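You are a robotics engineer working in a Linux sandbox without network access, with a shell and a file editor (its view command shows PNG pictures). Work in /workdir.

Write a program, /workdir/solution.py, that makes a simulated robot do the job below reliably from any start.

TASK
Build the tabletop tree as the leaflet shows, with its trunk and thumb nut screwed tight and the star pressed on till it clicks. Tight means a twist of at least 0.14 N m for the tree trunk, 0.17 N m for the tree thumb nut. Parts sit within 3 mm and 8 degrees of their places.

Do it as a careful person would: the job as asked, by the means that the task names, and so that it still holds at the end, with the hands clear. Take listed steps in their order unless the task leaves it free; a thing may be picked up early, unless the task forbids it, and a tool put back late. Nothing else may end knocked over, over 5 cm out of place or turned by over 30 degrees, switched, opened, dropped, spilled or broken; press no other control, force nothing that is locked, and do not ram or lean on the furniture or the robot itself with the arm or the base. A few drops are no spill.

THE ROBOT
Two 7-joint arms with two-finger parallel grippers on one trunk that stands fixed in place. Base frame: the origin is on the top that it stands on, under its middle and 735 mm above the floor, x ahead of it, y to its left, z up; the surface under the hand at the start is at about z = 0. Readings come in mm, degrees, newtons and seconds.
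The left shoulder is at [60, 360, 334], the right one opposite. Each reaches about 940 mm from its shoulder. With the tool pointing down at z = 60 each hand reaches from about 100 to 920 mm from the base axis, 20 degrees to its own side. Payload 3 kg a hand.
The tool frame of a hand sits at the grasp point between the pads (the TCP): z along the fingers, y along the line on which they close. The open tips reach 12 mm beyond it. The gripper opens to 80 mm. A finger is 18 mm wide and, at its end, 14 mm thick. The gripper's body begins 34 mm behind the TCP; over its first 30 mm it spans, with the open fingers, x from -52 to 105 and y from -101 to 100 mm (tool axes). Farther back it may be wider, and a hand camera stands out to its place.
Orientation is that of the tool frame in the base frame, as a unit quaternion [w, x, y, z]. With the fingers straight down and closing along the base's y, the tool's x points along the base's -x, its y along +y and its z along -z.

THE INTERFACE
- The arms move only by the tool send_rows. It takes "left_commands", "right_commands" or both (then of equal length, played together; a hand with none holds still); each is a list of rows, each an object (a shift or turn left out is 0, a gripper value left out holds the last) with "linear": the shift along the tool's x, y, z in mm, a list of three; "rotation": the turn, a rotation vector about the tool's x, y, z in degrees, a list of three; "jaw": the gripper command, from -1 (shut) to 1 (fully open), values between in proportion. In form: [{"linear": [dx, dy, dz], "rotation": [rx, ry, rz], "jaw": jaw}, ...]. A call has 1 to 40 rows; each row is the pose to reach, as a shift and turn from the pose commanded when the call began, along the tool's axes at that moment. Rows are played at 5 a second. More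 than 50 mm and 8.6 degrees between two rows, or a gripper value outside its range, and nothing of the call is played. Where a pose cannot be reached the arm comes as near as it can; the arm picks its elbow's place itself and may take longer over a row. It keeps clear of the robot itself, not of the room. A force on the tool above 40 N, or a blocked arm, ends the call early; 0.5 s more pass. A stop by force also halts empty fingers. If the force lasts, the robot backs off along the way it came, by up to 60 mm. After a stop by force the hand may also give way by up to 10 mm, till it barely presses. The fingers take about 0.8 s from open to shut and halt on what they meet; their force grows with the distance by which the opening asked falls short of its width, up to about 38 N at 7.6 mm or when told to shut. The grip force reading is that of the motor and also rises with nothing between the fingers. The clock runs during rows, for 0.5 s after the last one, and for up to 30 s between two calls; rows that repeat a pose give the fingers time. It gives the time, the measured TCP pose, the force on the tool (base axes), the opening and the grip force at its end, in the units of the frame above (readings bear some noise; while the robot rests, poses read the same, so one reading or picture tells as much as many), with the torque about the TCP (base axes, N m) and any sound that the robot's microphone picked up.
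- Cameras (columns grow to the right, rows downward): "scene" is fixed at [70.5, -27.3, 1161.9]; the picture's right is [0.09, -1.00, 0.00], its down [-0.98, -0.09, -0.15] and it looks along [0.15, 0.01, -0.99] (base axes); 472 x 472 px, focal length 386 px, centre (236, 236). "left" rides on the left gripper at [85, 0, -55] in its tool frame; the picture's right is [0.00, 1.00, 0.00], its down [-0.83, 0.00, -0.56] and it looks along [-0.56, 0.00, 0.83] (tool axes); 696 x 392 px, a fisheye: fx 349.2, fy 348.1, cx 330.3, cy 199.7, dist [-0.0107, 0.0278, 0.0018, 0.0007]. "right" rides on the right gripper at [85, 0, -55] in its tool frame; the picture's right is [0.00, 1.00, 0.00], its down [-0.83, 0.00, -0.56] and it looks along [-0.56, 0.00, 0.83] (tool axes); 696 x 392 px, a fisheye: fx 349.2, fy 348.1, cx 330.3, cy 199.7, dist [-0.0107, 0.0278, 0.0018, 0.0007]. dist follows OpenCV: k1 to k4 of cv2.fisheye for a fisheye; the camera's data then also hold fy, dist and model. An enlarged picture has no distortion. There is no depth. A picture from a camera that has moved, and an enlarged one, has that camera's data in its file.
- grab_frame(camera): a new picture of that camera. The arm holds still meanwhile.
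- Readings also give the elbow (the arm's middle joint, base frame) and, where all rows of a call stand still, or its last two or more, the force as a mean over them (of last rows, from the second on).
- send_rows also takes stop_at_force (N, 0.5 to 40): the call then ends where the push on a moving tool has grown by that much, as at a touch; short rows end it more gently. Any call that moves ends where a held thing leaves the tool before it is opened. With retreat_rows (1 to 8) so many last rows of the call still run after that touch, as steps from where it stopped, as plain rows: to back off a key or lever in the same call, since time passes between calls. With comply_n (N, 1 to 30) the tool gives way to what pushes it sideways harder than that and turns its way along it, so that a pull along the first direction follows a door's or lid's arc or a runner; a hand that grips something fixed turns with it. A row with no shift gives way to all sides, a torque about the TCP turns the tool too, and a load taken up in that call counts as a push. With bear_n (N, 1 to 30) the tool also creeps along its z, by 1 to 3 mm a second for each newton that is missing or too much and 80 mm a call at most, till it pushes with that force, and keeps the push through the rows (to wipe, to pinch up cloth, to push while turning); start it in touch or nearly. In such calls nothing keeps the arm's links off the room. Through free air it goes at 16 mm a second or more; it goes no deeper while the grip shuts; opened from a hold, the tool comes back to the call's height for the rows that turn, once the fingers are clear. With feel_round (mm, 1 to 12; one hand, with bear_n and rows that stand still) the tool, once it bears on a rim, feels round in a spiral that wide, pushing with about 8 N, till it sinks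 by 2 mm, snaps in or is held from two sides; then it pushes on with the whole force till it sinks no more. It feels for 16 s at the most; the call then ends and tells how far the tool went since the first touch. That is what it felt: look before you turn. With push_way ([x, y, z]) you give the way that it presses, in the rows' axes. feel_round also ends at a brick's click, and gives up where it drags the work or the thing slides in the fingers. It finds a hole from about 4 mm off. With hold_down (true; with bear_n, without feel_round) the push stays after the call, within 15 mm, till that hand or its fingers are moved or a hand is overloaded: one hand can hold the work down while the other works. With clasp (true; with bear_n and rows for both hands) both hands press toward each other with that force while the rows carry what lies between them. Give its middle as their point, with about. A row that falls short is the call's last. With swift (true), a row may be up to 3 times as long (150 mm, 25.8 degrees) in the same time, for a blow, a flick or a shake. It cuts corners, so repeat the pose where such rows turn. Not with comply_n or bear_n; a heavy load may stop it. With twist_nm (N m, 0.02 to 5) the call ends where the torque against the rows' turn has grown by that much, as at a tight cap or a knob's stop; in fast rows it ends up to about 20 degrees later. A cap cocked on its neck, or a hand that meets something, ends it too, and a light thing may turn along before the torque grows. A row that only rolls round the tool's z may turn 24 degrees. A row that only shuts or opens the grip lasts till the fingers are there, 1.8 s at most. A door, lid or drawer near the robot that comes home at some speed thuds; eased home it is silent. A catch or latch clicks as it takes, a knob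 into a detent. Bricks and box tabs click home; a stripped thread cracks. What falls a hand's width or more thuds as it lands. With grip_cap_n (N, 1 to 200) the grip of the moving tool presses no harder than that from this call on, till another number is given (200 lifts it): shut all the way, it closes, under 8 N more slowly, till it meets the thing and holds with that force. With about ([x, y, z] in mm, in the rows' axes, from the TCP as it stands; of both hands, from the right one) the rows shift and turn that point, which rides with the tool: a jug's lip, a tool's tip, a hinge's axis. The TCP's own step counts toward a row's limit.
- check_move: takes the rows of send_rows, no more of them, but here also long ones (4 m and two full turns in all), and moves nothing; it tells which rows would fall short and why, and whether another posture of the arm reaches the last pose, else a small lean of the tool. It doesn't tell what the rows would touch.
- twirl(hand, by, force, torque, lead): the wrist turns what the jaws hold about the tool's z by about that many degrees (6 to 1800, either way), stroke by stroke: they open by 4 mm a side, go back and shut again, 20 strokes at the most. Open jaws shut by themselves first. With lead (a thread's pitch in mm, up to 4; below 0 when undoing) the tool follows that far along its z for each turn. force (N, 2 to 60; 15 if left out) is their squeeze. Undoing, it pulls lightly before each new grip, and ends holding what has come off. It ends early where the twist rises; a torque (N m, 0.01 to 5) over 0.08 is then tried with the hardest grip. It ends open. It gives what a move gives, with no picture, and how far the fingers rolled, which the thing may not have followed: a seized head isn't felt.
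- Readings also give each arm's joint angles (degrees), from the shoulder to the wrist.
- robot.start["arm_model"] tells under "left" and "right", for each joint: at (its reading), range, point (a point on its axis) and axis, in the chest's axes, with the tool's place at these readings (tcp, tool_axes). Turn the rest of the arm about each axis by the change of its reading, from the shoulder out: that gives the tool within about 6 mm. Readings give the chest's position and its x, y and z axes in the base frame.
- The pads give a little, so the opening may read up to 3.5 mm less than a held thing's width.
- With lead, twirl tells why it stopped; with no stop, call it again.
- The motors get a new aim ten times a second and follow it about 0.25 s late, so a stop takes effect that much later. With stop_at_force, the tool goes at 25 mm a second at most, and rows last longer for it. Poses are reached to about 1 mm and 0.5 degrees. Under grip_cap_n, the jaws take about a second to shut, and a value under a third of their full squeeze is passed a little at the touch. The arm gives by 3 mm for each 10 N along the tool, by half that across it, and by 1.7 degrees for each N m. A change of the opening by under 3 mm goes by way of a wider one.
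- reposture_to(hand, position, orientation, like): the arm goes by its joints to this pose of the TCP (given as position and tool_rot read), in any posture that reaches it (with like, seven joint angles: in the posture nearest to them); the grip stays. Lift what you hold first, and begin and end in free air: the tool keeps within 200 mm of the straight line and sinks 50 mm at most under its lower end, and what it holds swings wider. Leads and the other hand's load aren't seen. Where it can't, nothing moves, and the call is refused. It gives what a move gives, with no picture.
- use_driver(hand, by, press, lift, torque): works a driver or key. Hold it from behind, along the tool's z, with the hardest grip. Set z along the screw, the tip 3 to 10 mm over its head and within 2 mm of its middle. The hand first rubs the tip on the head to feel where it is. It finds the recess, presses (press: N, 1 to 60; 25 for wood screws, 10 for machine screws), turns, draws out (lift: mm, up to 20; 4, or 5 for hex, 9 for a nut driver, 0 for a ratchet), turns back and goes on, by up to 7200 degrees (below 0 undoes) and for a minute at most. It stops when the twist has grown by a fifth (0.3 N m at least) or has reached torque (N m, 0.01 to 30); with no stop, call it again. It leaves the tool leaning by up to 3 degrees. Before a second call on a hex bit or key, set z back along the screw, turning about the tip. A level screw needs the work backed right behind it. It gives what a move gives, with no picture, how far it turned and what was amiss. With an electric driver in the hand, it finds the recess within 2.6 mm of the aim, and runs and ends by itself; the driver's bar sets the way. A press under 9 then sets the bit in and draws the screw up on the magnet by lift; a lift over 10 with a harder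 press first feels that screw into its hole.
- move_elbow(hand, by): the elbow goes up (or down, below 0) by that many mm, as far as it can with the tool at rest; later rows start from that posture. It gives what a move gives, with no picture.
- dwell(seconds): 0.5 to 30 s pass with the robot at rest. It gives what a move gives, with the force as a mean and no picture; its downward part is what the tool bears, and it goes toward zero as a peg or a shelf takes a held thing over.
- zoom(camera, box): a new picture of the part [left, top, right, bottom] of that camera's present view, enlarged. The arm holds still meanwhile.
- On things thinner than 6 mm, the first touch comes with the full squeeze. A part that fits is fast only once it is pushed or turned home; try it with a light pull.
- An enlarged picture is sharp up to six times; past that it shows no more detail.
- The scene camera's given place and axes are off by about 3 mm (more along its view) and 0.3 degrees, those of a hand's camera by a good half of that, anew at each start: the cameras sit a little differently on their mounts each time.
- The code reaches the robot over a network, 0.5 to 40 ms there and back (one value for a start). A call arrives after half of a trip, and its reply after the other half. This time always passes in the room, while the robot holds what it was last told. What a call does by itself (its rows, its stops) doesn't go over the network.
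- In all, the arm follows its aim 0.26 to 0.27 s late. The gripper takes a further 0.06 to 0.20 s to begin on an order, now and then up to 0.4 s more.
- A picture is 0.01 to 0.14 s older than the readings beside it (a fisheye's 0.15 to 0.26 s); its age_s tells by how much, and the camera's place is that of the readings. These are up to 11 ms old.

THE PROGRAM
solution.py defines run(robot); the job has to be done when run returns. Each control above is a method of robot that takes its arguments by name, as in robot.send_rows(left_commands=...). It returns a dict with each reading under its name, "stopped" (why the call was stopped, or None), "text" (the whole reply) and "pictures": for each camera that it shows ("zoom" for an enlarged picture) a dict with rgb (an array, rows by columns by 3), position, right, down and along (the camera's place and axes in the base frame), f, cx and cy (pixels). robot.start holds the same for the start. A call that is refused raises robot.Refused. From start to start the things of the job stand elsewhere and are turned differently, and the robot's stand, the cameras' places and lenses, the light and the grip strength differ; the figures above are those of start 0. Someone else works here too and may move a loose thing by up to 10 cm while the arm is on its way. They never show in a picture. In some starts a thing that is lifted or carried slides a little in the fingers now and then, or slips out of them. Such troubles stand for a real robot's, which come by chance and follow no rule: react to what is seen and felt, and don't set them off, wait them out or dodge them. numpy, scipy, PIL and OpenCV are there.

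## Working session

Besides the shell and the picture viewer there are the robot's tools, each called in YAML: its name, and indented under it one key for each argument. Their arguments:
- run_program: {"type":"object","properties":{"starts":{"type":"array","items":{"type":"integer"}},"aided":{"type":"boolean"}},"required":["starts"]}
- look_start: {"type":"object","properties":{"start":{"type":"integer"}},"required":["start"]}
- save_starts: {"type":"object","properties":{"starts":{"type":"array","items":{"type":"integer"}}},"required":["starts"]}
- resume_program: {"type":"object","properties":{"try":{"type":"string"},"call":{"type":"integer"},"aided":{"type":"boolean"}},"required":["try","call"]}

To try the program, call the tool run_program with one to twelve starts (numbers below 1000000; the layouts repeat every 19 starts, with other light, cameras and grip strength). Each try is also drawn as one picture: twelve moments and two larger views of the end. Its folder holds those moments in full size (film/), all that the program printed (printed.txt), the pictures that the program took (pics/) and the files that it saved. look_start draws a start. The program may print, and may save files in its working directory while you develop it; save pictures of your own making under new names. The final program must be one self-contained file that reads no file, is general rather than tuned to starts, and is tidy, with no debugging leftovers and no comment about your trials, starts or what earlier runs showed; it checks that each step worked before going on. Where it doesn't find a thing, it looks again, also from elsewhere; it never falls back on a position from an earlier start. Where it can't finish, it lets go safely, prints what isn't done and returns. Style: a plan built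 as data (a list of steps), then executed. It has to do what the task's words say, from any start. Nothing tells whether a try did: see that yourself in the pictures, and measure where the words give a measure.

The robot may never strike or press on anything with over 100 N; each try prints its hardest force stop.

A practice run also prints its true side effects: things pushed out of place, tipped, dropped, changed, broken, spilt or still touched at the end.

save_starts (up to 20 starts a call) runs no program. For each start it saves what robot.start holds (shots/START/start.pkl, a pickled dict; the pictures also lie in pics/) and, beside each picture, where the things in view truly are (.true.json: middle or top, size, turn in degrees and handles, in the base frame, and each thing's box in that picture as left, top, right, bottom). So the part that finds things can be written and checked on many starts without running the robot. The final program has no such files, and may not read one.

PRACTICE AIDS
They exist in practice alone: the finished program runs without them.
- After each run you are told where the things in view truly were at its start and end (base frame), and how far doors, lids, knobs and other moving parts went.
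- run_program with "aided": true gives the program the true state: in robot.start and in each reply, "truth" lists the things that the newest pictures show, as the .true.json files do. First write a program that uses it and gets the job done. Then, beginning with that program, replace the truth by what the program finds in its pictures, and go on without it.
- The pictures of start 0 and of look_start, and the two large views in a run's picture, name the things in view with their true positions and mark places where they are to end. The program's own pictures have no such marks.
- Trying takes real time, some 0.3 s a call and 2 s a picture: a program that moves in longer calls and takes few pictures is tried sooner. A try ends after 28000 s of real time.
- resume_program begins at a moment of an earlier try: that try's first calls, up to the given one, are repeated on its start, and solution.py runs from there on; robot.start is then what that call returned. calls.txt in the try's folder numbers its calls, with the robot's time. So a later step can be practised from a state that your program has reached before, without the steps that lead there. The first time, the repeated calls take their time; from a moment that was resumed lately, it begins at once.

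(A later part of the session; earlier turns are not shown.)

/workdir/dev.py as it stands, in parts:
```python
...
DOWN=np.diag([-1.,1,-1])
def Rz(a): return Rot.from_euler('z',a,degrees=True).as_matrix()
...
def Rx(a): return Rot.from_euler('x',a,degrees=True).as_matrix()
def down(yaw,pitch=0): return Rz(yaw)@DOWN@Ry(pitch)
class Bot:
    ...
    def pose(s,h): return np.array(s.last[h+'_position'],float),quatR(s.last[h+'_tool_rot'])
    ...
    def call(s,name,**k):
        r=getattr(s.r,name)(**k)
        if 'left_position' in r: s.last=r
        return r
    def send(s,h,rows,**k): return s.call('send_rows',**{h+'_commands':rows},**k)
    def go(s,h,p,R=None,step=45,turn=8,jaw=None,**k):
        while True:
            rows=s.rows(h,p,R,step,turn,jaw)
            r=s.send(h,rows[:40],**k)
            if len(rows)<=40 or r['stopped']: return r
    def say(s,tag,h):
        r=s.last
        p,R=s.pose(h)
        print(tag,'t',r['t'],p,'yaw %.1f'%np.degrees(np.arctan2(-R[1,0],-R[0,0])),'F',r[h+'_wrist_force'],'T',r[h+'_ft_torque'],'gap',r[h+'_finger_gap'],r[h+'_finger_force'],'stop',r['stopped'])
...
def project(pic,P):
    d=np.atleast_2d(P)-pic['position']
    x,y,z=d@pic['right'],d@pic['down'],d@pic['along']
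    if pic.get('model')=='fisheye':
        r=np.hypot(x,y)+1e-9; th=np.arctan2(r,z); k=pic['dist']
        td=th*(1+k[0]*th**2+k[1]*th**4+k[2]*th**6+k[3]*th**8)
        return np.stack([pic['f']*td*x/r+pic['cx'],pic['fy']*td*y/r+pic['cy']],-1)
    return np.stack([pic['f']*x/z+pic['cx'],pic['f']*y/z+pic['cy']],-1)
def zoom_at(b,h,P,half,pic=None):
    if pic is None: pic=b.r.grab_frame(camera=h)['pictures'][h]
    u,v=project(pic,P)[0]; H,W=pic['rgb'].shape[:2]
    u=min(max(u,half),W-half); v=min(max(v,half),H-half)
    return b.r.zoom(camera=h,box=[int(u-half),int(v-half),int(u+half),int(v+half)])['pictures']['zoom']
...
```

View /workdir/tmp/m.png

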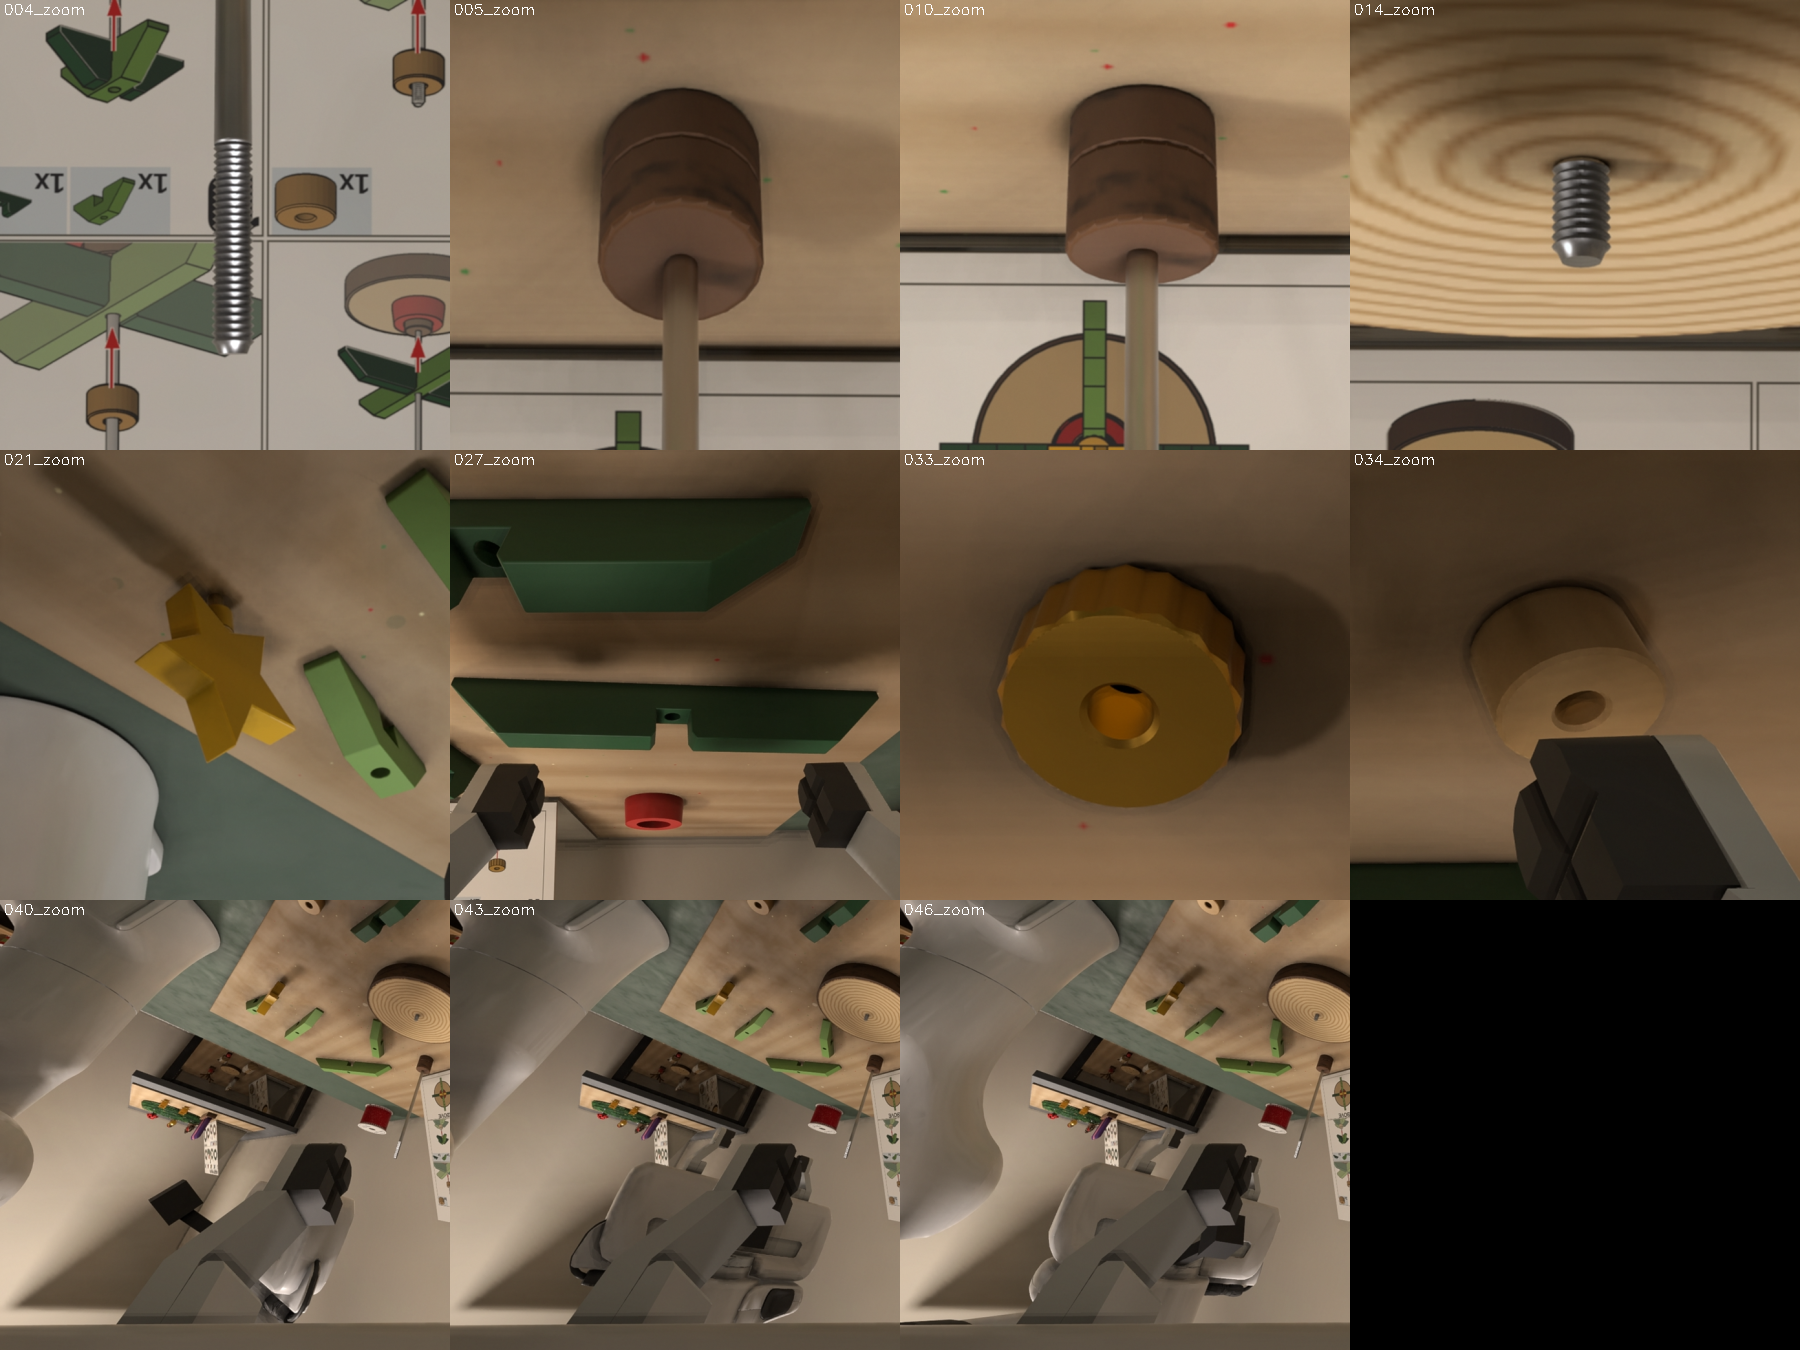

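```bash
cd /workdir; cat > solution.py <<'E'
import sys; sys.path.insert(0,'/workdir')
from dev import *
def run(robot):
    b=Bot(robot)
    b.go('left',[430,400,350])
    b.go('right',[330,-250,400])
    R=Rx(90)@DOWN
    rows=b.rows('right',[330,-50,450],R,step=200,turn=30)
    r=robot.check_move(right_commands=rows); print(r)
    b.go('right',[330,-50,450],R); b.say('a','right'); print(b.last['right_joint angles'])
    pic=robot.grab_frame(camera='scene')['pictures']['scene']
    p,R=b.pose('right'); print(p,R)
    z=zoom_at(b,'scene',p+R@[20,0,-80],80,pic); pickle.dump((p,R,z),open('g1.pkl','wb'))
    b.go('right',[330,-50,450],R@Rz(-90)); b.say('a','right')
    p,R=b.pose('right'); print(p,R)
    z=zoom_at(b,'scene',p+R@[0,0,-80],80,pic); pickle.dump((p,R,z),open('g2.pkl','wb'))
    b.go('right',[330,-50,450],R,jaw=-1); b.go('right',[330,-50,450],R,jaw=-1); b.say('a','right')
    z=zoom_at(b,'scene',p+R@[0,0,-20],40,pic); pickle.dump((p,R,z),open('g3.pkl','wb'))
    robot.grab_frame(camera='right')
E
```

```text
(no output)
```

run_program:
  starts: [0]

```text
start 0: the program ran to its end; ended at 12 s after 12 calls; force stops 0; side effects: none; picture: runs/005_start0/film.png
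truly, at the start (base frame, mm): tree collar middle [557.0, 133.0, 19.0], turned -65.0 degrees; longest dark bough middle [372.0, 149.0, 22.0], turned 86.0 degrees; longest pale bough middle [428.0, -481.0, 22.0], turned -122.0 degrees; wooden bead middle [128.0, 81.0, 7.0], turned -86.0 degrees; long dark bough middle [290.0, 105.0, 22.0], turned -90.0 degrees; long pale bough middle [290.0, -425.0, 22.0], turned -90.0 degrees; wooden bead middle [228.0, 166.0, 16.0], turned -114.0 degrees; short dark bough middle [248.0, -77.0, 22.0], turned 85.0 degrees; short pale bough middle [396.0, -320.0, 22.0], turned -54.0 degrees; wooden bead middle [189.0, -135.0, 16.0], turned 143.0 degrees; shortest dark bough middle [434.0, 9.0, 22.0], turned -179.0 degrees; shortest pale bough middle [216.0, -429.0, 22.0], turned 77.0 degrees; tree trunk middle [490.0, -290.0, 108.0], turned -90.0 degrees; tree thumb nut middle [188.0, 79.0, 14.0], turned 27.0 degrees; tree star middle [220.0, -340.0, 45.0], turned -90.0 degrees; leaflet middle [634.0, -160.0, 142.0], turned -90.0 degrees
truly, at the end (base frame, mm): tree collar middle [557.0, 133.0, 19.0], turned -65.0 degrees; longest dark bough middle [372.0, 149.0, 22.0], turned 86.0 degrees; longest pale bough middle [428.0, -481.0, 22.0], turned -122.0 degrees; wooden bead middle [128.0, 81.0, 7.0], turned -86.0 degrees; long dark bough middle [290.0, 105.0, 22.0], turned -90.0 degrees; long pale bough middle [290.0, -425.0, 22.0], turned -90.0 degrees; wooden bead middle [228.0, 166.0, 16.0], turned -114.0 degrees; short dark bough middle [248.0, -77.0, 22.0], turned 85.0 degrees; short pale bough middle [396.0, -320.0, 22.0], turned -54.0 degrees; wooden bead middle [189.0, -135.0, 16.0], turned 143.0 degrees; shortest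 dark bough middle [434.0, 9.0, 22.0], turned -179.0 degrees; shortest pale bough middle [216.0, -429.0, 22.0], turned 77.0 degrees; tree trunk middle [490.0, -290.0, 108.0], turned -90.0 degrees; tree thumb nut middle [188.0, 79.0, 14.0], turned 27.0 degrees; tree star middle [220.0, -340.0, 45.0], turned -90.0 degrees; thin jute mesh roll middle [588.0, 420.0, 31.0], turned 0.0 degrees
{'stopped': None, 'text': 'every row is in reach', 'every row is in reach': '', 'pictures': {}}
a t 6.9 [330.5 -49.4 450.7] yaw 0.2 F [-0.9, 0.0, 0.0] T [-0.01, -0.02, -0.02] gap 80.2 0.0 stop None
[46.6, -43.3, -15.4, 161.9, 101.0, 55.1, -36.4]
[330.5 -49.4 450.7] [[-0.99999     0.00142042 -0.00424125]
 [-0.00424525 -0.00282583  0.999987  ]
 [ 0.00140842  0.999995    0.00283184]]
a t 9.9 [330.4 -50.9 450.1] yaw 31.1 F [0.1, 0.7, -0.7] T [-0.03, 0.0, -0.01] gap 80.2 0.0 stop None
[330.4 -50.9 450.1] [[-0.00498994 -0.99997503 -0.00500492]
 [-0.00301094 -0.00498994  0.99998302]
 [-0.99998302  0.00500492 -0.00298597]]
a t 12.0 [330.6 -49.6 450.6] yaw 45.1 F [-0.7, -0.8, 0.4] T [-0.05, -0.01, 0.01] gap 0.0 27.4 stop None
```

```bash
cd /workdir; cat > tmp/g.py <<'E'
import sys; sys.path.insert(0,'/workdir')
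from dev import *
out=[]
for k,ax in ((1,0),(2,1)):
    p,R,z=pickle.load(open(f'runs/005_start0/g{k}.pkl','rb'))
    s=3.0
    zz,xx=np.meshgrid(np.arange(-230,30,1/s),np.arange(-120,130,1/s))
    P=p+xx[...,None]*R[:,ax]+zz[...,None]*R[:,2]
    uv=project(z,P.reshape(-1,3)).reshape(*zz.shape,2).astype(np.float32)
    im=cv2.remap(z['rgb'],uv[...,0],uv[...,1],cv2.INTER_CUBIC)[:,:,::-1].copy()
    for g in range(-220,30,20):
        cv2.line(im,(int((g+230)*s),0),(int((g+230)*s),10000),(0,255,255) if g==0 else (90,90,0),1); cv2.putText(im,str(g),(int((g+230)*s),12),0,.4,(0,255,255))
    for g in range(-120,130,20):
        cv2.line(im,(0,int((g+120)*s)),(10000,int((g+120)*s)),(0,255,255) if g==0 else (90,90,0),1); cv2.putText(im,str(g),(0,int((g+120)*s)),0,.4,(0,255,255))
    out.append(im)
cv2.imwrite('tmp/m.png',np.hstack(out))
E
python3 tmp/g.py
```

```text
(no output)
```

View /workdir/tmp/m.png

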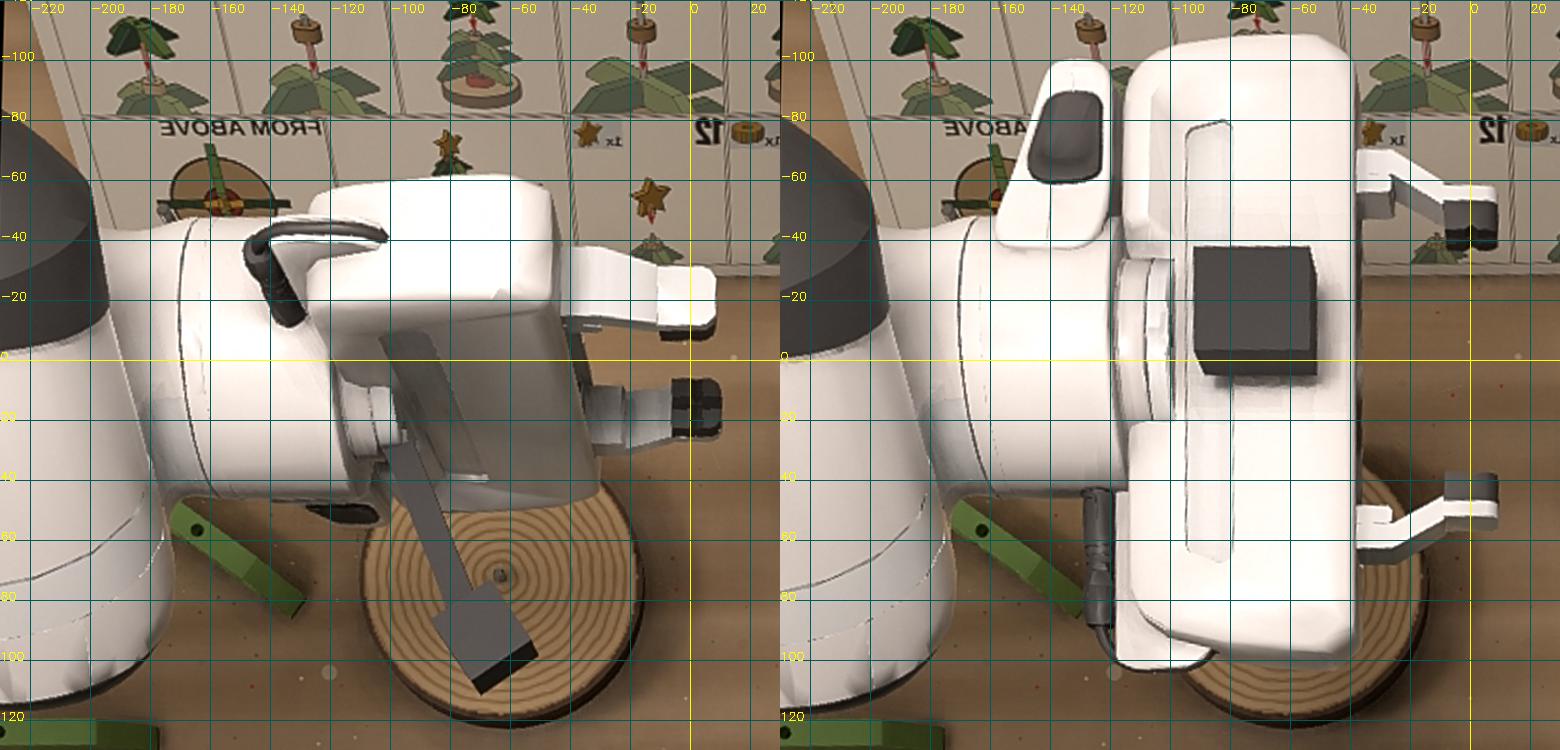

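```bash
cd /workdir; cat >> dev.py <<'E'
def fine(b,h,p,R,n=4,tol=0.15,verbose=False):
    for i in range(n):
        q,Q=b.pose(h)
        e=np.linalg.norm(q-p); a=np.degrees(Rot.from_matrix(Q.T@R).magnitude())
        if verbose: print('  fine',np.round(q-p,2),round(a,2))
        if e<tol and a<0.15: return
        rows=b.rows(h,p,R); b.send(h,rows+rows[-1:])
def jaw(b,h,mm,n=1,**k):
    return b.send(h,[dict(jaw=mm/40-1)]*n,**k)
def extra(r):
    return ' | '.join(l for l in r['text'].split('\n') if not l.startswith(('left','right','chest','t:')))
def truth(r,name):
    return [(t['centre'],t['yaw'],t['tilt'],t['foot_top_z'],t['size']) for t in r.get('truth',[]) if name in t['name']]
E
cat > solution.py <<'E'
import sys; sys.path.insert(0,'/workdir')
from dev import *
def run(robot):
    b=Bot(robot); h='right'
    b.go('left',[430,300,350])
    D=down(0)
    b.go(h,[490,-290,260],D,jaw=-0.25); b.say('a',h)
    fine(b,h,np.array([490,-290,230.]),D,n=6,verbose=True)
    b.go(h,[490,-290,192],D,step=15); b.say('a',h)
    fine(b,h,np.array([490,-290,192.]),D,n=4,verbose=True)
    r=jaw(b,h,0,2); b.say('grip',h); print(extra(r))
    b.go(h,[490,-290,250],D,step=15); b.say('lift',h)
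    r=robot.grab_frame(camera=h); print(truth(r,'trunk'))
    b.go(h,[370,-160,250],D,step=25); b.say('over',h)
    fine(b,h,np.array([370,-160,236.]),D,n=4,verbose=True)
    r=robot.grab_frame(camera=h); print(truth(r,'trunk'),truth(r,'base'))
    zoom_at(b,h,[370,-160,40],50,r['pictures'][h])
    r=b.go(h,[370,-160,210],D,step=2,stop_at_force=3); b.say('touch',h); print(extra(r))
    r=robot.grab_frame(camera=h); print(truth(r,'trunk'),truth(r,'base'))
    zoom_at(b,h,[370,-160,40],50,r['pictures'][h])
    for i in range(2):
        r=b.call('twirl',hand=h,by=1800,force=20,torque=0.16,lead=1.0); b.say('twirl',h); print(extra(r))
        r=robot.grab_frame(camera=h); print(truth(r,'trunk'),truth(r,'base'))
    zoom_at(b,h,[370,-160,40],50,r['pictures'][h])
E
```

```text
(no output)
```

run_program:
  starts: [0]
  aided: true

```text
start 0: the program ran to its end; ended at 107 s after 28 calls; force stops 0; side effects: none; picture: runs/006_start0/film.png
truly, at the start (base frame, mm): tree collar middle [557.0, 133.0, 19.0], turned -65.0 degrees; longest dark bough middle [372.0, 149.0, 22.0], turned 86.0 degrees; longest pale bough middle [428.0, -481.0, 22.0], turned -122.0 degrees; wooden bead middle [128.0, 81.0, 7.0], turned -86.0 degrees; long dark bough middle [290.0, 105.0, 22.0], turned -90.0 degrees; long pale bough middle [290.0, -425.0, 22.0], turned -90.0 degrees; wooden bead middle [228.0, 166.0, 16.0], turned -114.0 degrees; short dark bough middle [248.0, -77.0, 22.0], turned 85.0 degrees; short pale bough middle [396.0, -320.0, 22.0], turned -54.0 degrees; wooden bead middle [189.0, -135.0, 16.0], turned 143.0 degrees; shortest dark bough middle [434.0, 9.0, 22.0], turned -179.0 degrees; shortest pale bough middle [216.0, -429.0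, 22.0], turned 77.0 degrees; tree trunk middle [490.0, -290.0, 108.0], turned -90.0 degrees; tree thumb nut middle [188.0, 79.0, 14.0], turned 27.0 degrees; tree star middle [220.0, -340.0, 45.0], turned -90.0 degrees; leaflet middle [634.0, -160.0, 142.0], turned -90.0 degrees
truly, at the end (base frame, mm): tree collar middle [557.0, 133.0, 19.0], turned -65.0 degrees; longest dark bough middle [372.0, 149.0, 22.0], turned 86.0 degrees; longest pale bough middle [428.0, -481.0, 22.0], turned -122.0 degrees; wooden bead middle [128.0, 81.0, 7.0], turned -86.0 degrees; long dark bough middle [290.0, 105.0, 22.0], turned -90.0 degrees; long pale bough middle [290.0, -425.0, 22.0], turned -90.0 degrees; wooden bead middle [228.0, 166.0, 16.0], turned -114.0 degrees; short dark bough middle [248.0, -77.0, 22.0], turned 85.0 degrees; short pale bough middle [396.0, -320.0, 22.0], turned -54.0 degrees; wooden bead middle [189.0, -135.0, 16.0], turned 143.0 degrees; shortest dark bough middle [434.0, 9.0, 22.0], turned -179.0 degrees; shortest pale bough middle [216.0, -429.0, 22.0], turned 77.0 degrees; tree trunk middle [369.0, -159.0, 134.0], turned -92.0 degrees; tree thumb nut middle [188.0, 79.0, 14.0], turned 27.0 degrees; tree star middle [220.0, -340.0, 45.0], turned -90.0 degrees; round log base middle [369.0, -159.0, 27.0], turned -112.0 degrees
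a t 2.9 [ 490.5 -290.3  260.5] yaw 0.1 F [-0.1, -0.2, -0.1] T [0.01, -0.01, -0.02] gap 29.9 0.1 stop None
  fine [ 0.5 -0.3 30.5] 0.11
  fine [-0.7  0.7  0. ] 0.11
  fine [ 0.2 -0.3  0. ] 0.11
  fine [ 0.2 -0.3  0. ] 0.11
  fine [ 0.3 -0.3  0. ] 0.46
  fine [-0.8  0.7 -0.1] 0.16
a t 9.7 [ 489.9 -290.2  191.5] yaw -0.0 F [0.7, -0.7, 0.1] T [-0.05, -0.02, 0.02] gap 29.9 0.1 stop None
  fine [-0.1 -0.2 -0.5] 0.0
  fine [ 0.  -0.1  0.1] 0.11
grip t 12.0 [ 490.  -290.1  192. ] yaw -0.5 F [0.2, -0.5, -0.9] T [0.01, 0.01, 0.05] gap 4.8 38.2 stop None

lift t 13.3 [ 490.3 -290.2  250.6] yaw 0.1 F [0.2, 1.0, -1.3] T [-0.01, 0.02, 0.02] gap 4.8 37.9 stop None
[([490.0, -290.0, 166.0], -89.0, 0, [67.0, 265.0], [28.0, 28.0, 197.0])]
over t 15.5 [ 369.4 -160.3  249.2] yaw -0.0 F [-0.4, -0.7, -0.8] T [0.0, -0.01, 0.0] gap 4.8 38.3 stop None
  fine [-0.6 -0.3 13.2] 0.11
  fine [ 0.2  0.4 -0.2] 0.11
  fine [ 0.2  0.4 -0.1] 0.11
  fine [ 0.2 -0.5  0.7] 0.47
[([370.0, -160.0, 152.0], -89.0, 0, [53.0, 250.0], [28.0, 28.0, 197.0])] [([370.0, -160.0, 27.0], -90.0, 0, [9.0, 45.0], [150.0, 150.0, 36.0])]
touch t 21.8 [ 369.7 -160.2  221.1] yaw -0.0 F [-0.8, -1.0, 1.0] T [0.02, -0.02, 0.01] gap 4.8 38.1 stop stopped in row 9 (right hand): the force on the tool changed by as much as was asked; the commanded pose now lies on the row's line, as far along as the tool got
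stopped in row 9 (right hand): the force on the tool changed by as much as was asked; the commanded pose now lies on the row's line, as far along as the tool got
[([370.0, -160.0, 137.0], -89.0, 0, [38.0, 235.0], [28.0, 28.0, 197.0])] [([369.0, -160.0, 27.0], -90.0, 0, [9.0, 45.0], [150.0, 150.0, 36.0])]
twirl t 81.7 [ 369.7 -158.9  217.8] yaw -110.6 F [1.1, -0.1, -0.4] T [-0.01, 0.03, -0.03] gap 12.1 0.0 stop None
fingers rolled: 1010.0 | strokes: 7
[([369.0, -160.0, 134.0], 0.0, 0, [35.0, 233.0], [28.0, 28.0, 197.0])] [([369.0, -160.0, 27.0], -102.0, 0, [9.0, 45.0], [150.0, 150.0, 36.0])]
twirl t 106.7 [ 369.4 -158.9  216.8] yaw -30.3 F [-0.4, 0.5, 0.3] T [-0.01, 0.02, -0.02] gap 11.7 0.1 stop it turns too hard, or the strokes slip, at about 0.12 N m
fingers rolled: 70.0 | strokes: 3 | stopped: it turns too hard, or the strokes slip, at about 0.12 N m
[([369.0, -159.0, 134.0], -92.0, 0, [35.0, 232.0], [28.0, 28.0, 197.0])] [([369.0, -159.0, 27.0], -112.0, 0, [9.0, 45.0], [150.0, 150.0, 36.0])]
```

```bash
cd /workdir; tail -8 runs/006_start0/calls.txt; cat > solution.py <<'E'
import sys; sys.path.insert(0,'/workdir')
from dev import *
def run(robot):
    b=Bot(robot); h='right'
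    b.last=robot.dwell(seconds=0.5)
    b.say('s',h); print(extra(b.last))
    p,R=b.pose(h)
    b.go(h,p,down(40)); b.say('back',h)
    r=jaw(b,h,0,2); b.say('grip',h)
    r=b.send(h,[{}]*8,bear_n=10); b.say('bear',h); print(extra(r))
    for k in range(14):
        r=b.send(h,[dict(rotation=[0,0,2.0*(i+1)]) for i in range(4)]+[dict(rotation=[0,0,8.0])]*2,bear_n=10); b.say('turn',h); print(extra(r))
        if k%3==2:
            r=robot.grab_frame(camera=h); print(truth(r,'trunk'),truth(r,'base'))
    r=robot.grab_frame(camera=h); print(truth(r,'trunk'),truth(r,'base'))
E
```

```text
21 21.8 s send_rows
22 21.8 s grab_frame
23 21.8 s zoom
24 81.7 s twirl
25 81.7 s grab_frame
26 106.7 s twirl
27 106.7 s grab_frame
28 106.8 s zoom
```

resume_program:
  try: "006_start0"
  call: 25
  aided: true

```text
start 0: the program ran to its end; ended at 115 s after 23 calls; force stops 0; side effects: tree trunk is still touched; picture: runs/007_start0/film.png
truly, at the start (base frame, mm): tree collar middle [557.0, 133.0, 19.0], turned -65.0 degrees; longest dark bough middle [372.0, 149.0, 22.0], turned 86.0 degrees; longest pale bough middle [428.0, -481.0, 22.0], turned -122.0 degrees; wooden bead middle [128.0, 81.0, 7.0], turned -86.0 degrees; long dark bough middle [290.0, 105.0, 22.0], turned -90.0 degrees; long pale bough middle [290.0, -425.0, 22.0], turned -90.0 degrees; wooden bead middle [228.0, 166.0, 16.0], turned -114.0 degrees; short dark bough middle [248.0, -77.0, 22.0], turned 85.0 degrees; short pale bough middle [396.0, -320.0, 22.0], turned -54.0 degrees; wooden bead middle [189.0, -135.0, 16.0], turned 143.0 degrees; shortest dark bough middle [434.0, 9.0, 22.0], turned -179.0 degrees; shortest pale bough middle [216.0, -429.0, 22.0], turned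 77.0 degrees; tree trunk middle [490.0, -290.0, 108.0], turned -90.0 degrees; tree thumb nut middle [188.0, 79.0, 14.0], turned 27.0 degrees; tree star middle [220.0, -340.0, 45.0], turned -90.0 degrees; leaflet middle [634.0, -160.0, 142.0], turned -90.0 degrees
truly, at the end (base frame, mm): tree collar middle [557.0, 133.0, 19.0], turned -65.0 degrees; longest dark bough middle [372.0, 149.0, 22.0], turned 86.0 degrees; longest pale bough middle [428.0, -481.0, 22.0], turned -122.0 degrees; wooden bead middle [128.0, 81.0, 7.0], turned -86.0 degrees; long dark bough middle [290.0, 105.0, 22.0], turned -90.0 degrees; long pale bough middle [290.0, -425.0, 22.0], turned -90.0 degrees; wooden bead middle [228.0, 166.0, 16.0], turned -114.0 degrees; short dark bough middle [248.0, -77.0, 22.0], turned 85.0 degrees; short pale bough middle [396.0, -320.0, 22.0], turned -54.0 degrees; wooden bead middle [189.0, -135.0, 16.0], turned 143.0 degrees; shortest dark bough middle [434.0, 9.0, 22.0], turned -179.0 degrees; shortest pale bough middle [216.0, -429.0, 22.0], turned 77.0 degrees; tree trunk middle [371.0, -159.0, 134.0], turned -72.0 degrees; tree thumb nut middle [188.0, 79.0, 14.0], turned 27.0 degrees; tree star middle [220.0, -340.0, 45.0], turned -90.0 degrees; round log base middle [371.0, -160.0, 27.0], turned -92.0 degrees
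.0 stop None
grip t 88.3 [ 370.  -159.9  218.3] yaw 40.2 F [0.1, 0.2, 0.3] T [0.01, 0.0, 0.02] gap 4.9 37.8 stop None
bear t 90.5 [ 370.5 -159.7  218.3] yaw 40.2 F [-3.8, -3.0, 10.5] T [-0.06, 0.02, 0.02] gap 4.9 38.1 stop None

turn t 92.2 [ 370.5 -159.6  218.2] yaw 31.9 F [-3.2, -1.2, 8.1] T [-0.01, 0.07, 0.02] gap 4.9 38.1 stop None

turn t 94.0 [ 370.6 -159.5  218.2] yaw 24.2 F [-1.5, -0.8, 8.9] T [-0.01, 0.08, 0.03] gap 4.9 37.7 stop None

turn t 95.7 [ 370.7 -159.4  218.2] yaw 16.3 F [-2.7, -1.1, 8.2] T [-0.01, 0.0, 0.02] gap 4.9 37.8 stop None

[([371.0, -159.0, 134.0], -24.0, 0, [35.0, 233.0], [28.0, 28.0, 197.0])] [([371.0, -160.0, 27.0], -92.0, 0, [9.0, 45.0], [150.0, 150.0, 36.0])]
turn t 97.5 [ 370.9 -159.4  218.1] yaw 7.9 F [-3.1, -0.9, 11.8] T [-0.05, 0.03, 0.05] gap 4.9 38.4 stop None

turn t 99.2 [ 370.7 -159.3  218.1] yaw 0.1 F [-0.8, -0.6, 9.5] T [-0.02, 0.09, 0.06] gap 4.9 38.8 stop None

turn t 101.0 [ 370.8 -159.7  217.8] yaw -8.0 F [-2.9, 0.3, 9.3] T [0.01, -0.11, 0.04] gap 4.9 38.2 stop None

[([371.0, -160.0, 134.0], -48.0, 0, [35.0, 232.0], [28.0, 28.0, 197.0])] [([371.0, -160.0, 27.0], -92.0, 0, [9.0, 45.0], [150.0, 150.0, 36.0])]
turn t 102.8 [ 370.8 -159.5  217.8] yaw -16.0 F [-1.1, -0.2, 9.2] T [-0.01, -0.1, 0.04] gap 4.9 37.8 stop None

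turn t 104.5 [ 370.6 -159.8  217.7] yaw -23.9 F [-0.4, 1.5, 7.9] T [0.06, 0.02, 0.02] gap 4.9 38.6 stop None

turn t 106.2 [ 370.6 -159.7  217.7] yaw -31.7 F [-0.3, 0.7, 10.1] T [0.02, 0.06, 0.02] gap 4.9 37.9 stop None

[([371.0, -160.0, 134.0], -71.0, 0, [35.0, 232.0], [28.0, 28.0, 197.0])] [([371.0, -160.0, 27.0], -92.0, 0, [9.0, 45.0], [150.0, 150.0, 36.0])]
turn t 108.0 [ 370.7 -159.4  217.6] yaw -40.0 F [-0.1, -1.9, 9.5] T [-0.01, 0.0, 0.0] gap 4.9 38.0 stop None

turn t 109.8 [ 370.8 -159.6  217.5] yaw -47.6 F [-1.0, 0.2, 10.9] T [-0.01, 0.05, -0.02] gap 4.9 37.9 stop None

turn t 111.5 [ 370.7 -159.5  217.3] yaw -56.1 F [0.2, 0.2, 10.4] T [-0.01, 0.0, -0.03] gap 4.9 38.4 stop None

[([371.0, -160.0, 134.0], -72.0, 0, [35.0, 232.0], [28.0, 28.0, 197.0])] [([371.0, -160.0, 27.0], -92.0, 0, [9.0, 45.0], [150.0, 150.0, 36.0])]
turn t 113.3 [ 370.7 -159.5  217.1] yaw -63.9 F [0.5, -0.6, 10.5] T [-0.04, -0.06, 0.03] gap 4.9 37.9 stop None

turn t 115.0 [ 370.6 -159.4  217. ] yaw -71.8 F [-0.3, -0.1, 10.0] T [0.02, 0.05, -0.01] gap 4.9 38.3 stop None

[([371.0, -159.0, 134.0], -72.0, 0, [35.0, 232.0], [28.0, 28.0, 197.0])] [([371.0, -160.0, 27.0], -92.0, 0, [9.0, 45.0], [150.0, 150.0, 36.0])]
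```

```bash
cd /workdir; cat > solution.py <<'E'
import sys; sys.path.insert(0,'/workdir')
from dev import *
def run(robot):
    b=Bot(robot); h='right'
    b.last=robot.dwell(seconds=0.5)
    p,R=b.pose(h)
    for bear,st in ((6,3),(6,12),(0,3),(3,6)):
      for tw in (0.1,0.14,0.18,0.22,0.28):
        jaw(b,h,14,2)
        b.go(h,p,down(40))
        r=jaw(b,h,0,2)
        k=dict(bear_n=bear) if bear else {}
        if bear: r=b.send(h,[{}]*5,**k)
        n=48//st
        r=b.send(h,[dict(rotation=[0,0,st*(i+1.)]) for i in range(n)],twist_nm=tw,**k)
        q,Q=b.pose(h); T=r['right_ft_torque'][2]
        g=robot.grab_frame(camera=h)
        print(bear,st,tw,'yaw %.0f'%np.degrees(np.arctan2(-Q[1,0],-Q[0,0])),'T',T,'z',q[2],[t[1] for t in truth(g,'trunk')+truth(g,'base')],extra(r)[:150])
E
```

```text
(no output)
```

resume_program:
  try: "007_start0"
  call: 48
  aided: true

```text
start 0: the program ran to its end; ended at 298 s after 116 calls; force stops 0; side effects: tree trunk is still touched; picture: runs/008_start0/film.png
truly, at the start (base frame, mm): tree collar middle [557.0, 133.0, 19.0], turned -65.0 degrees; longest dark bough middle [372.0, 149.0, 22.0], turned 86.0 degrees; longest pale bough middle [428.0, -481.0, 22.0], turned -122.0 degrees; wooden bead middle [128.0, 81.0, 7.0], turned -86.0 degrees; long dark bough middle [290.0, 105.0, 22.0], turned -90.0 degrees; long pale bough middle [290.0, -425.0, 22.0], turned -90.0 degrees; wooden bead middle [228.0, 166.0, 16.0], turned -114.0 degrees; short dark bough middle [248.0, -77.0, 22.0], turned 85.0 degrees; short pale bough middle [396.0, -320.0, 22.0], turned -54.0 degrees; wooden bead middle [189.0, -135.0, 16.0], turned 143.0 degrees; shortest dark bough middle [434.0, 9.0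, 22.0], turned -179.0 degrees; shortest pale bough middle [216.0, -429.0, 22.0], turned 77.0 degrees; tree trunk middle [490.0, -290.0, 108.0], turned -90.0 degrees; tree thumb nut middle [188.0, 79.0, 14.0], turned 27.0 degrees; tree star middle [220.0, -340.0, 45.0], turned -90.0 degrees; leaflet middle [634.0, -160.0, 142.0], turned -90.0 degrees
truly, at the end (base frame, mm): tree collar middle [557.0, 133.0, 19.0], turned -65.0 degrees; longest dark bough middle [372.0, 149.0, 22.0], turned 86.0 degrees; longest pale bough middle [428.0, -481.0, 22.0], turned -122.0 degrees; wooden bead middle [128.0, 81.0, 7.0], turned -86.0 degrees; long dark bough middle [290.0, 105.0, 22.0], turned -90.0 degrees; long pale bough middle [290.0, -425.0, 22.0], turned -90.0 degrees; wooden bead middle [228.0, 166.0, 16.0], turned -114.0 degrees; short dark bough middle [248.0, -77.0, 22.0], turned 85.0 degrees; short pale bough middle [396.0, -320.0, 22.0], turned -54.0 degrees; wooden bead middle [189.0, -135.0, 16.0], turned 143.0 degrees; shortest dark bough middle [434.0, 9.0, 22.0], turned -179.0 degrees; shortest pale bough middle [216.0, -429.0, 22.0], turned 77.0 degrees; tree trunk middle [371.0, -159.0, 134.0], turned -81.0 degrees; tree thumb nut middle [188.0, 79.0, 14.0], turned 27.0 degrees; tree star middle [220.0, -340.0, 45.0], turned -90.0 degrees; round log base middle [371.0, -159.0, 27.0], turned -100.0 degrees
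6 3 0.1 yaw -4 T -0.03 z 213.6 [-72.0, -92.0] stopped in row 16 (right hand): the torque grew by the amount asked; the commanded pose is now the measured one
6 3 0.14 yaw -8 T 0.0 z 216.5 [-73.0, -93.0] 
6 3 0.18 yaw -8 T 0.05 z 214.4 [-73.0, -93.0] 
6 3 0.22 yaw -8 T 0.04 z 214.2 [-73.0, -93.0] 
6 3 0.28 yaw -8 T 0.07 z 214.5 [-73.0, -93.0] 
6 12 0.1 yaw -8 T 0.04 z 214.7 [-73.0, -93.0] 
6 12 0.14 yaw -8 T 0.01 z 214.7 [-73.0, -93.0] 
6 12 0.18 yaw -8 T 0.06 z 214.0 [-73.0, -93.0] 
6 12 0.22 yaw -8 T 0.08 z 214.5 [-73.0, -93.0] 
6 12 0.28 yaw -8 T -0.01 z 214.9 [-73.0, -93.0] 
0 3 0.1 yaw 20 T -0.03 z 215.2 [-79.0, -98.0] stopped in row 8 (right hand): the torque grew by the amount asked; the commanded pose is now the measured one
0 3 0.14 yaw -8 T 0.08 z 217.1 [-79.0, -98.0] 
0 3 0.18 yaw -8 T 0.02 z 217.1 [-80.0, -99.0] 
0 3 0.22 yaw -8 T 0.07 z 217.5 [-80.0, -100.0] 
0 3 0.28 yaw -8 T 0.07 z 217.4 [-80.0, -100.0] 
3 6 0.1 yaw 21 T 0.1 z 217.2 [-80.0, -100.0] stopped in row 5 (right hand): the torque grew by the amount asked; the commanded pose is now the measured one
3 6 0.14 yaw -8 T 0.07 z 217.2 [-80.0, -100.0] 
3 6 0.18 yaw -8 T 0.04 z 217.1 [-80.0, -100.0] 
3 6 0.22 yaw -8 T 0.07 z 216.7 [-81.0, -100.0] 
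3 6 0.28 yaw -8 T 0.07 z 217.2 [-81.0, -100.0]
```

```bash
cd /workdir; cat > solution.py <<'E'
import sys; sys.path.insert(0,'/workdir')
from dev import *
def run(robot):
    b=Bot(robot); h='right'
    b.last=robot.dwell(seconds=0.5)
    p,R=b.pose(h)
    jaw(b,h,30,3)
    b.go(h,p+[0,0,110],R)
    b.go(h,[371,-159,330],down(90))
    b.go(h,[371,-159,330],down(90,90)); b.say('hor',h); print(b.pose(h)[1].round(2))
    R=b.pose(h)[1]
    b.go(h,[371,-159,330],down(-90,0))
    R=down(-90,-90)
    b.go(h,[371,-159,330],R); b.say('hor',h); print(b.pose(h)[1].round(2))
    top=np.array([371,-159,232.])
    for d in (0,25,39,45,55,64,80,100,120,150):
        b.go(h,top+R[:,2]*d+[0,0,70],R)
        r=b.go(h,top+R[:,2]*d+[0,0,12],R,step=4,stop_at_force=3)
        q,Q=b.pose(h); print(d,(Q.T@(top-q)).round(1),bool(r['stopped']),r['right_wrist_force'])
        b.go(h,top+R[:,2]*d+[0,0,70],R)
    g=robot.grab_frame(camera='scene'); print(truth(g,'trunk'))
E
python3 -c "
from dev import *
print(down(90,90).round(2)); print(down(-90,-90).round(2)); print(down(90,-90).round(2)); print(down(0,40).round(2))"
```

```text
[[-0. -1. -0.]
 [-0.  0. -1.]
 [ 1.  0. -0.]]
[[-0.  1.  0.]
 [ 0.  0. -1.]
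 [-1.  0. -0.]]
[[-0. -1.  0.]
 [-0.  0.  1.]
 [-1.  0. -0.]]
[[-0.77  0.   -0.64]
 [ 0.    1.    0.  ]
 [ 0.64  0.   -0.77]]
```

```bash
cd /workdir; python3 - <<'E'
s=open('solution.py').read()
a=s.index("    b.go(h,[371,-159,330],down(90))"); c=s.index("    top=")
s=s[:a]+"""    b.go(h,[371,-159,340],down(-90))
    R=down(-90,90)
    b.go(h,[371,-159,340],R); b.say('hor',h); print(b.pose(h)[1].round(2))
"""+s[c:]
open('solution.py','w').write(s)
E
```

```text
(no output)
```

resume_program:
  try: "007_start0"
  call: 48
  aided: true

```text
start 0: the program ran to its end; ended at 164 s after 36 calls; force stops 0; side effects: none; picture: runs/009_start0/film.png
truly, at the start (base frame, mm): tree collar middle [557.0, 133.0, 19.0], turned -65.0 degrees; longest dark bough middle [372.0, 149.0, 22.0], turned 86.0 degrees; longest pale bough middle [428.0, -481.0, 22.0], turned -122.0 degrees; wooden bead middle [128.0, 81.0, 7.0], turned -86.0 degrees; long dark bough middle [290.0, 105.0, 22.0], turned -90.0 degrees; long pale bough middle [290.0, -425.0, 22.0], turned -90.0 degrees; wooden bead middle [228.0, 166.0, 16.0], turned -114.0 degrees; short dark bough middle [248.0, -77.0, 22.0], turned 85.0 degrees; short pale bough middle [396.0, -320.0, 22.0], turned -54.0 degrees; wooden bead middle [189.0, -135.0, 16.0], turned 143.0 degrees; shortest dark bough middle [434.0, 9.0, 22.0], turned -179.0 degrees; shortest pale bough middle [216.0, -429.0, 22.0], turned 77.0 degrees; tree trunk middle [490.0, -290.0, 108.0], turned -90.0 degrees; tree thumb nut middle [188.0, 79.0, 14.0], turned 27.0 degrees; tree star middle [220.0, -340.0, 45.0], turned -90.0 degrees; leaflet middle [634.0, -160.0, 142.0], turned -90.0 degrees
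truly, at the end (base frame, mm): tree collar middle [557.0, 133.0, 19.0], turned -65.0 degrees; longest dark bough middle [372.0, 149.0, 22.0], turned 86.0 degrees; longest pale bough middle [428.0, -481.0, 22.0], turned -122.0 degrees; wooden bead middle [128.0, 81.0, 7.0], turned -86.0 degrees; long dark bough middle [290.0, 105.0, 22.0], turned -90.0 degrees; long pale bough middle [290.0, -425.0, 22.0], turned -90.0 degrees; wooden bead middle [228.0, 166.0, 16.0], turned -114.0 degrees; short dark bough middle [248.0, -77.0, 22.0], turned 85.0 degrees; short pale bough middle [396.0, -320.0, 22.0], turned -54.0 degrees; wooden bead middle [189.0, -135.0, 16.0], turned 143.0 degrees; shortest dark bough middle [434.0, 9.0, 22.0], turned -179.0 degrees; shortest pale bough middle [216.0, -429.0, 22.0], turned 77.0 degrees; tree trunk middle [371.0, -160.0, 134.0], turned -72.0 degrees; tree thumb nut middle [188.0, 79.0, 14.0], turned 27.0 degrees; tree star middle [220.0, -340.0, 45.0], turned -90.0 degrees; round log base middle [371.0, -160.0, 27.0], turned -92.0 degrees
hor t 123.3 [ 371.9 -158.8  340.4] yaw 45.1 F [-0.7, 0.4, -1.3] T [-0.01, 0.01, 0.01] gap 29.8 0.0 stop None
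[[-0.    1.   -0.01]
 [-0.    0.    1.  ]
 [ 1.    0.    0.  ]]
0 [-12.3  -0.3  -0.1] False [0.5, -0.4, -0.4]
25 [-11.5  -0.1 -24.5] False [-0.2, 0.3, 0.4]
39 [-18.7  -0.9 -38.7] True [-0.6, 0.0, 1.2]
45 [-52.3  -0.4 -45.1] True [0.0, -0.1, 0.3]
55 [-52.6  -0.  -54.9] True [-0.6, 0.2, 0.9]
64 [-52.3  -1.1 -63.2] True [0.3, 0.2, 0.4]
80 [-52.4  -0.3 -79.5] True [-0.8, 0.8, 0.7]
100 [-32.   -1.  -99.9] True [0.0, 0.2, 0.3]
120 [-4.450e+01  1.000e-01 -1.201e+02] True [-1.0, 0.0, -0.1]
150 [ -44.9   -0.6 -150.5] True [0.0, -1.0, 0.0]
[([371.0, -160.0, 134.0], -72.0, 0, [35.0, 232.0], [28.0, 28.0, 197.0])]
```

```bash
cd /workdir; cat > solution.py <<'E'
import sys; sys.path.insert(0,'/workdir')
from dev import *
def run(robot):
    b=Bot(robot); h='right'
    b.last=robot.dwell(seconds=0.5)
    p,R=b.pose(h)
    jaw(b,h,80,4)
    b.go(h,p+[0,0,30],R)
    R=down(0)
    b.go(h,p+[0,0,30],R)
    top=np.array([371,-159.5,232.])
    out=[]
    for x,y in [(0,0),(-16,0),(-25,0),(-35,0),(-48,0),(-40,12),(-40,18),(-40,24),(-40,32),(-40,48),(-40,-12),(-40,-18),(-40,-24),(-40,-32),(-40,-48),(25,0),(40,0),(55,0),(68,0),(78,0),(88,0),(97,0),(104,0),(112,0),(90,18),(90,26),(90,-18),(90,-26),(50,12),(50,-12)]:
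        a=top-R@[x,y,0]
        b.go(h,a+[0,0,-25],R)
        r=b.go(h,a+[0,0,-105],R,step=4,stop_at_force=3)
        q,Q=b.pose(h); out.append('%s:%s'%((x,y),round((Q.T@(top-q))[2],1) if r['stopped'] else None))
        b.go(h,a+[0,0,-25],R)
    print(' '.join(out))
    b.go(h,top+[0,0,40],R)
    g=robot.grab_frame(camera=h); print(truth(g,'trunk'))
E
```

```text
(no output)
```

resume_program:
  try: "007_start0"
  call: 48
  aided: true

```text
start 0: the program ran to its end; ended at 277 s after 96 calls; force stops 0; side effects: none; picture: runs/010_start0/film.png
truly, at the start (base frame, mm): tree collar middle [557.0, 133.0, 19.0], turned -65.0 degrees; longest dark bough middle [372.0, 149.0, 22.0], turned 86.0 degrees; longest pale bough middle [428.0, -481.0, 22.0], turned -122.0 degrees; wooden bead middle [128.0, 81.0, 7.0], turned -86.0 degrees; long dark bough middle [290.0, 105.0, 22.0], turned -90.0 degrees; long pale bough middle [290.0, -425.0, 22.0], turned -90.0 degrees; wooden bead middle [228.0, 166.0, 16.0], turned -114.0 degrees; short dark bough middle [248.0, -77.0, 22.0], turned 85.0 degrees; short pale bough middle [396.0, -320.0, 22.0], turned -54.0 degrees; wooden bead middle [189.0, -135.0, 16.0], turned 143.0 degrees; shortest dark bough middle [434.0, 9.0, 22.0], turned -179.0 degrees; shortest pale bough middle [216.0, -429.0, 22.0], turned 77.0 degrees; tree trunk middle [490.0, -290.0, 108.0], turned -90.0 degrees; tree thumb nut middle [188.0, 79.0, 14.0], turned 27.0 degrees; tree star middle [220.0, -340.0, 45.0], turned -90.0 degrees; leaflet middle [634.0, -160.0, 142.0], turned -90.0 degrees
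truly, at the end (base frame, mm): tree collar middle [557.0, 133.0, 19.0], turned -65.0 degrees; longest dark bough middle [372.0, 149.0, 22.0], turned 86.0 degrees; longest pale bough middle [428.0, -481.0, 22.0], turned -122.0 degrees; wooden bead middle [128.0, 81.0, 7.0], turned -86.0 degrees; long dark bough middle [290.0, 105.0, 22.0], turned -90.0 degrees; long pale bough middle [290.0, -425.0, 22.0], turned -90.0 degrees; wooden bead middle [228.0, 166.0, 16.0], turned -114.0 degrees; short dark bough middle [248.0, -77.0, 22.0], turned 85.0 degrees; short pale bough middle [396.0, -320.0, 22.0], turned -54.0 degrees; wooden bead middle [189.0, -135.0, 16.0], turned 143.0 degrees; shortest dark bough middle [434.0, 9.0, 22.0], turned -179.0 degrees; shortest pale bough middle [216.0, -429.0, 22.0], turned 77.0 degrees; tree trunk middle [371.0, -160.0, 134.0], turned -72.0 degrees; tree thumb nut middle [188.0, 79.0, 14.0], turned 27.0 degrees; tree star middle [220.0, -340.0, 45.0], turned -90.0 degrees; round log base middle [371.0, -160.0, 27.0], turned -92.0 degrees
(0, 0):-33.9 (-16, 0):-34.0 (-25, 0):-89.6 (-35, 0):-44.6 (-48, 0):-44.8 (-40, 12):-44.6 (-40, 18):-44.7 (-40, 24):None (-40, 32):None (-40, 48):None (-40, -12):-44.7 (-40, -18):-72.7 (-40, -24):None (-40, -32):None (-40, -48):None (25, 0):-89.1 (40, 0):-82.6 (55, 0):-77.0 (68, 0):-71.8 (78, 0):-59.0 (88, 0):-52.6 (97, 0):-49.1 (104, 0):-60.1 (112, 0):None (90, 18):None (90, 26):None (90, -18):None (90, -26):None (50, 12):None (50, -12):None
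[([371.0, -160.0, 134.0], -72.0, 0, [35.0, 232.0], [28.0, 28.0, 197.0])]
```

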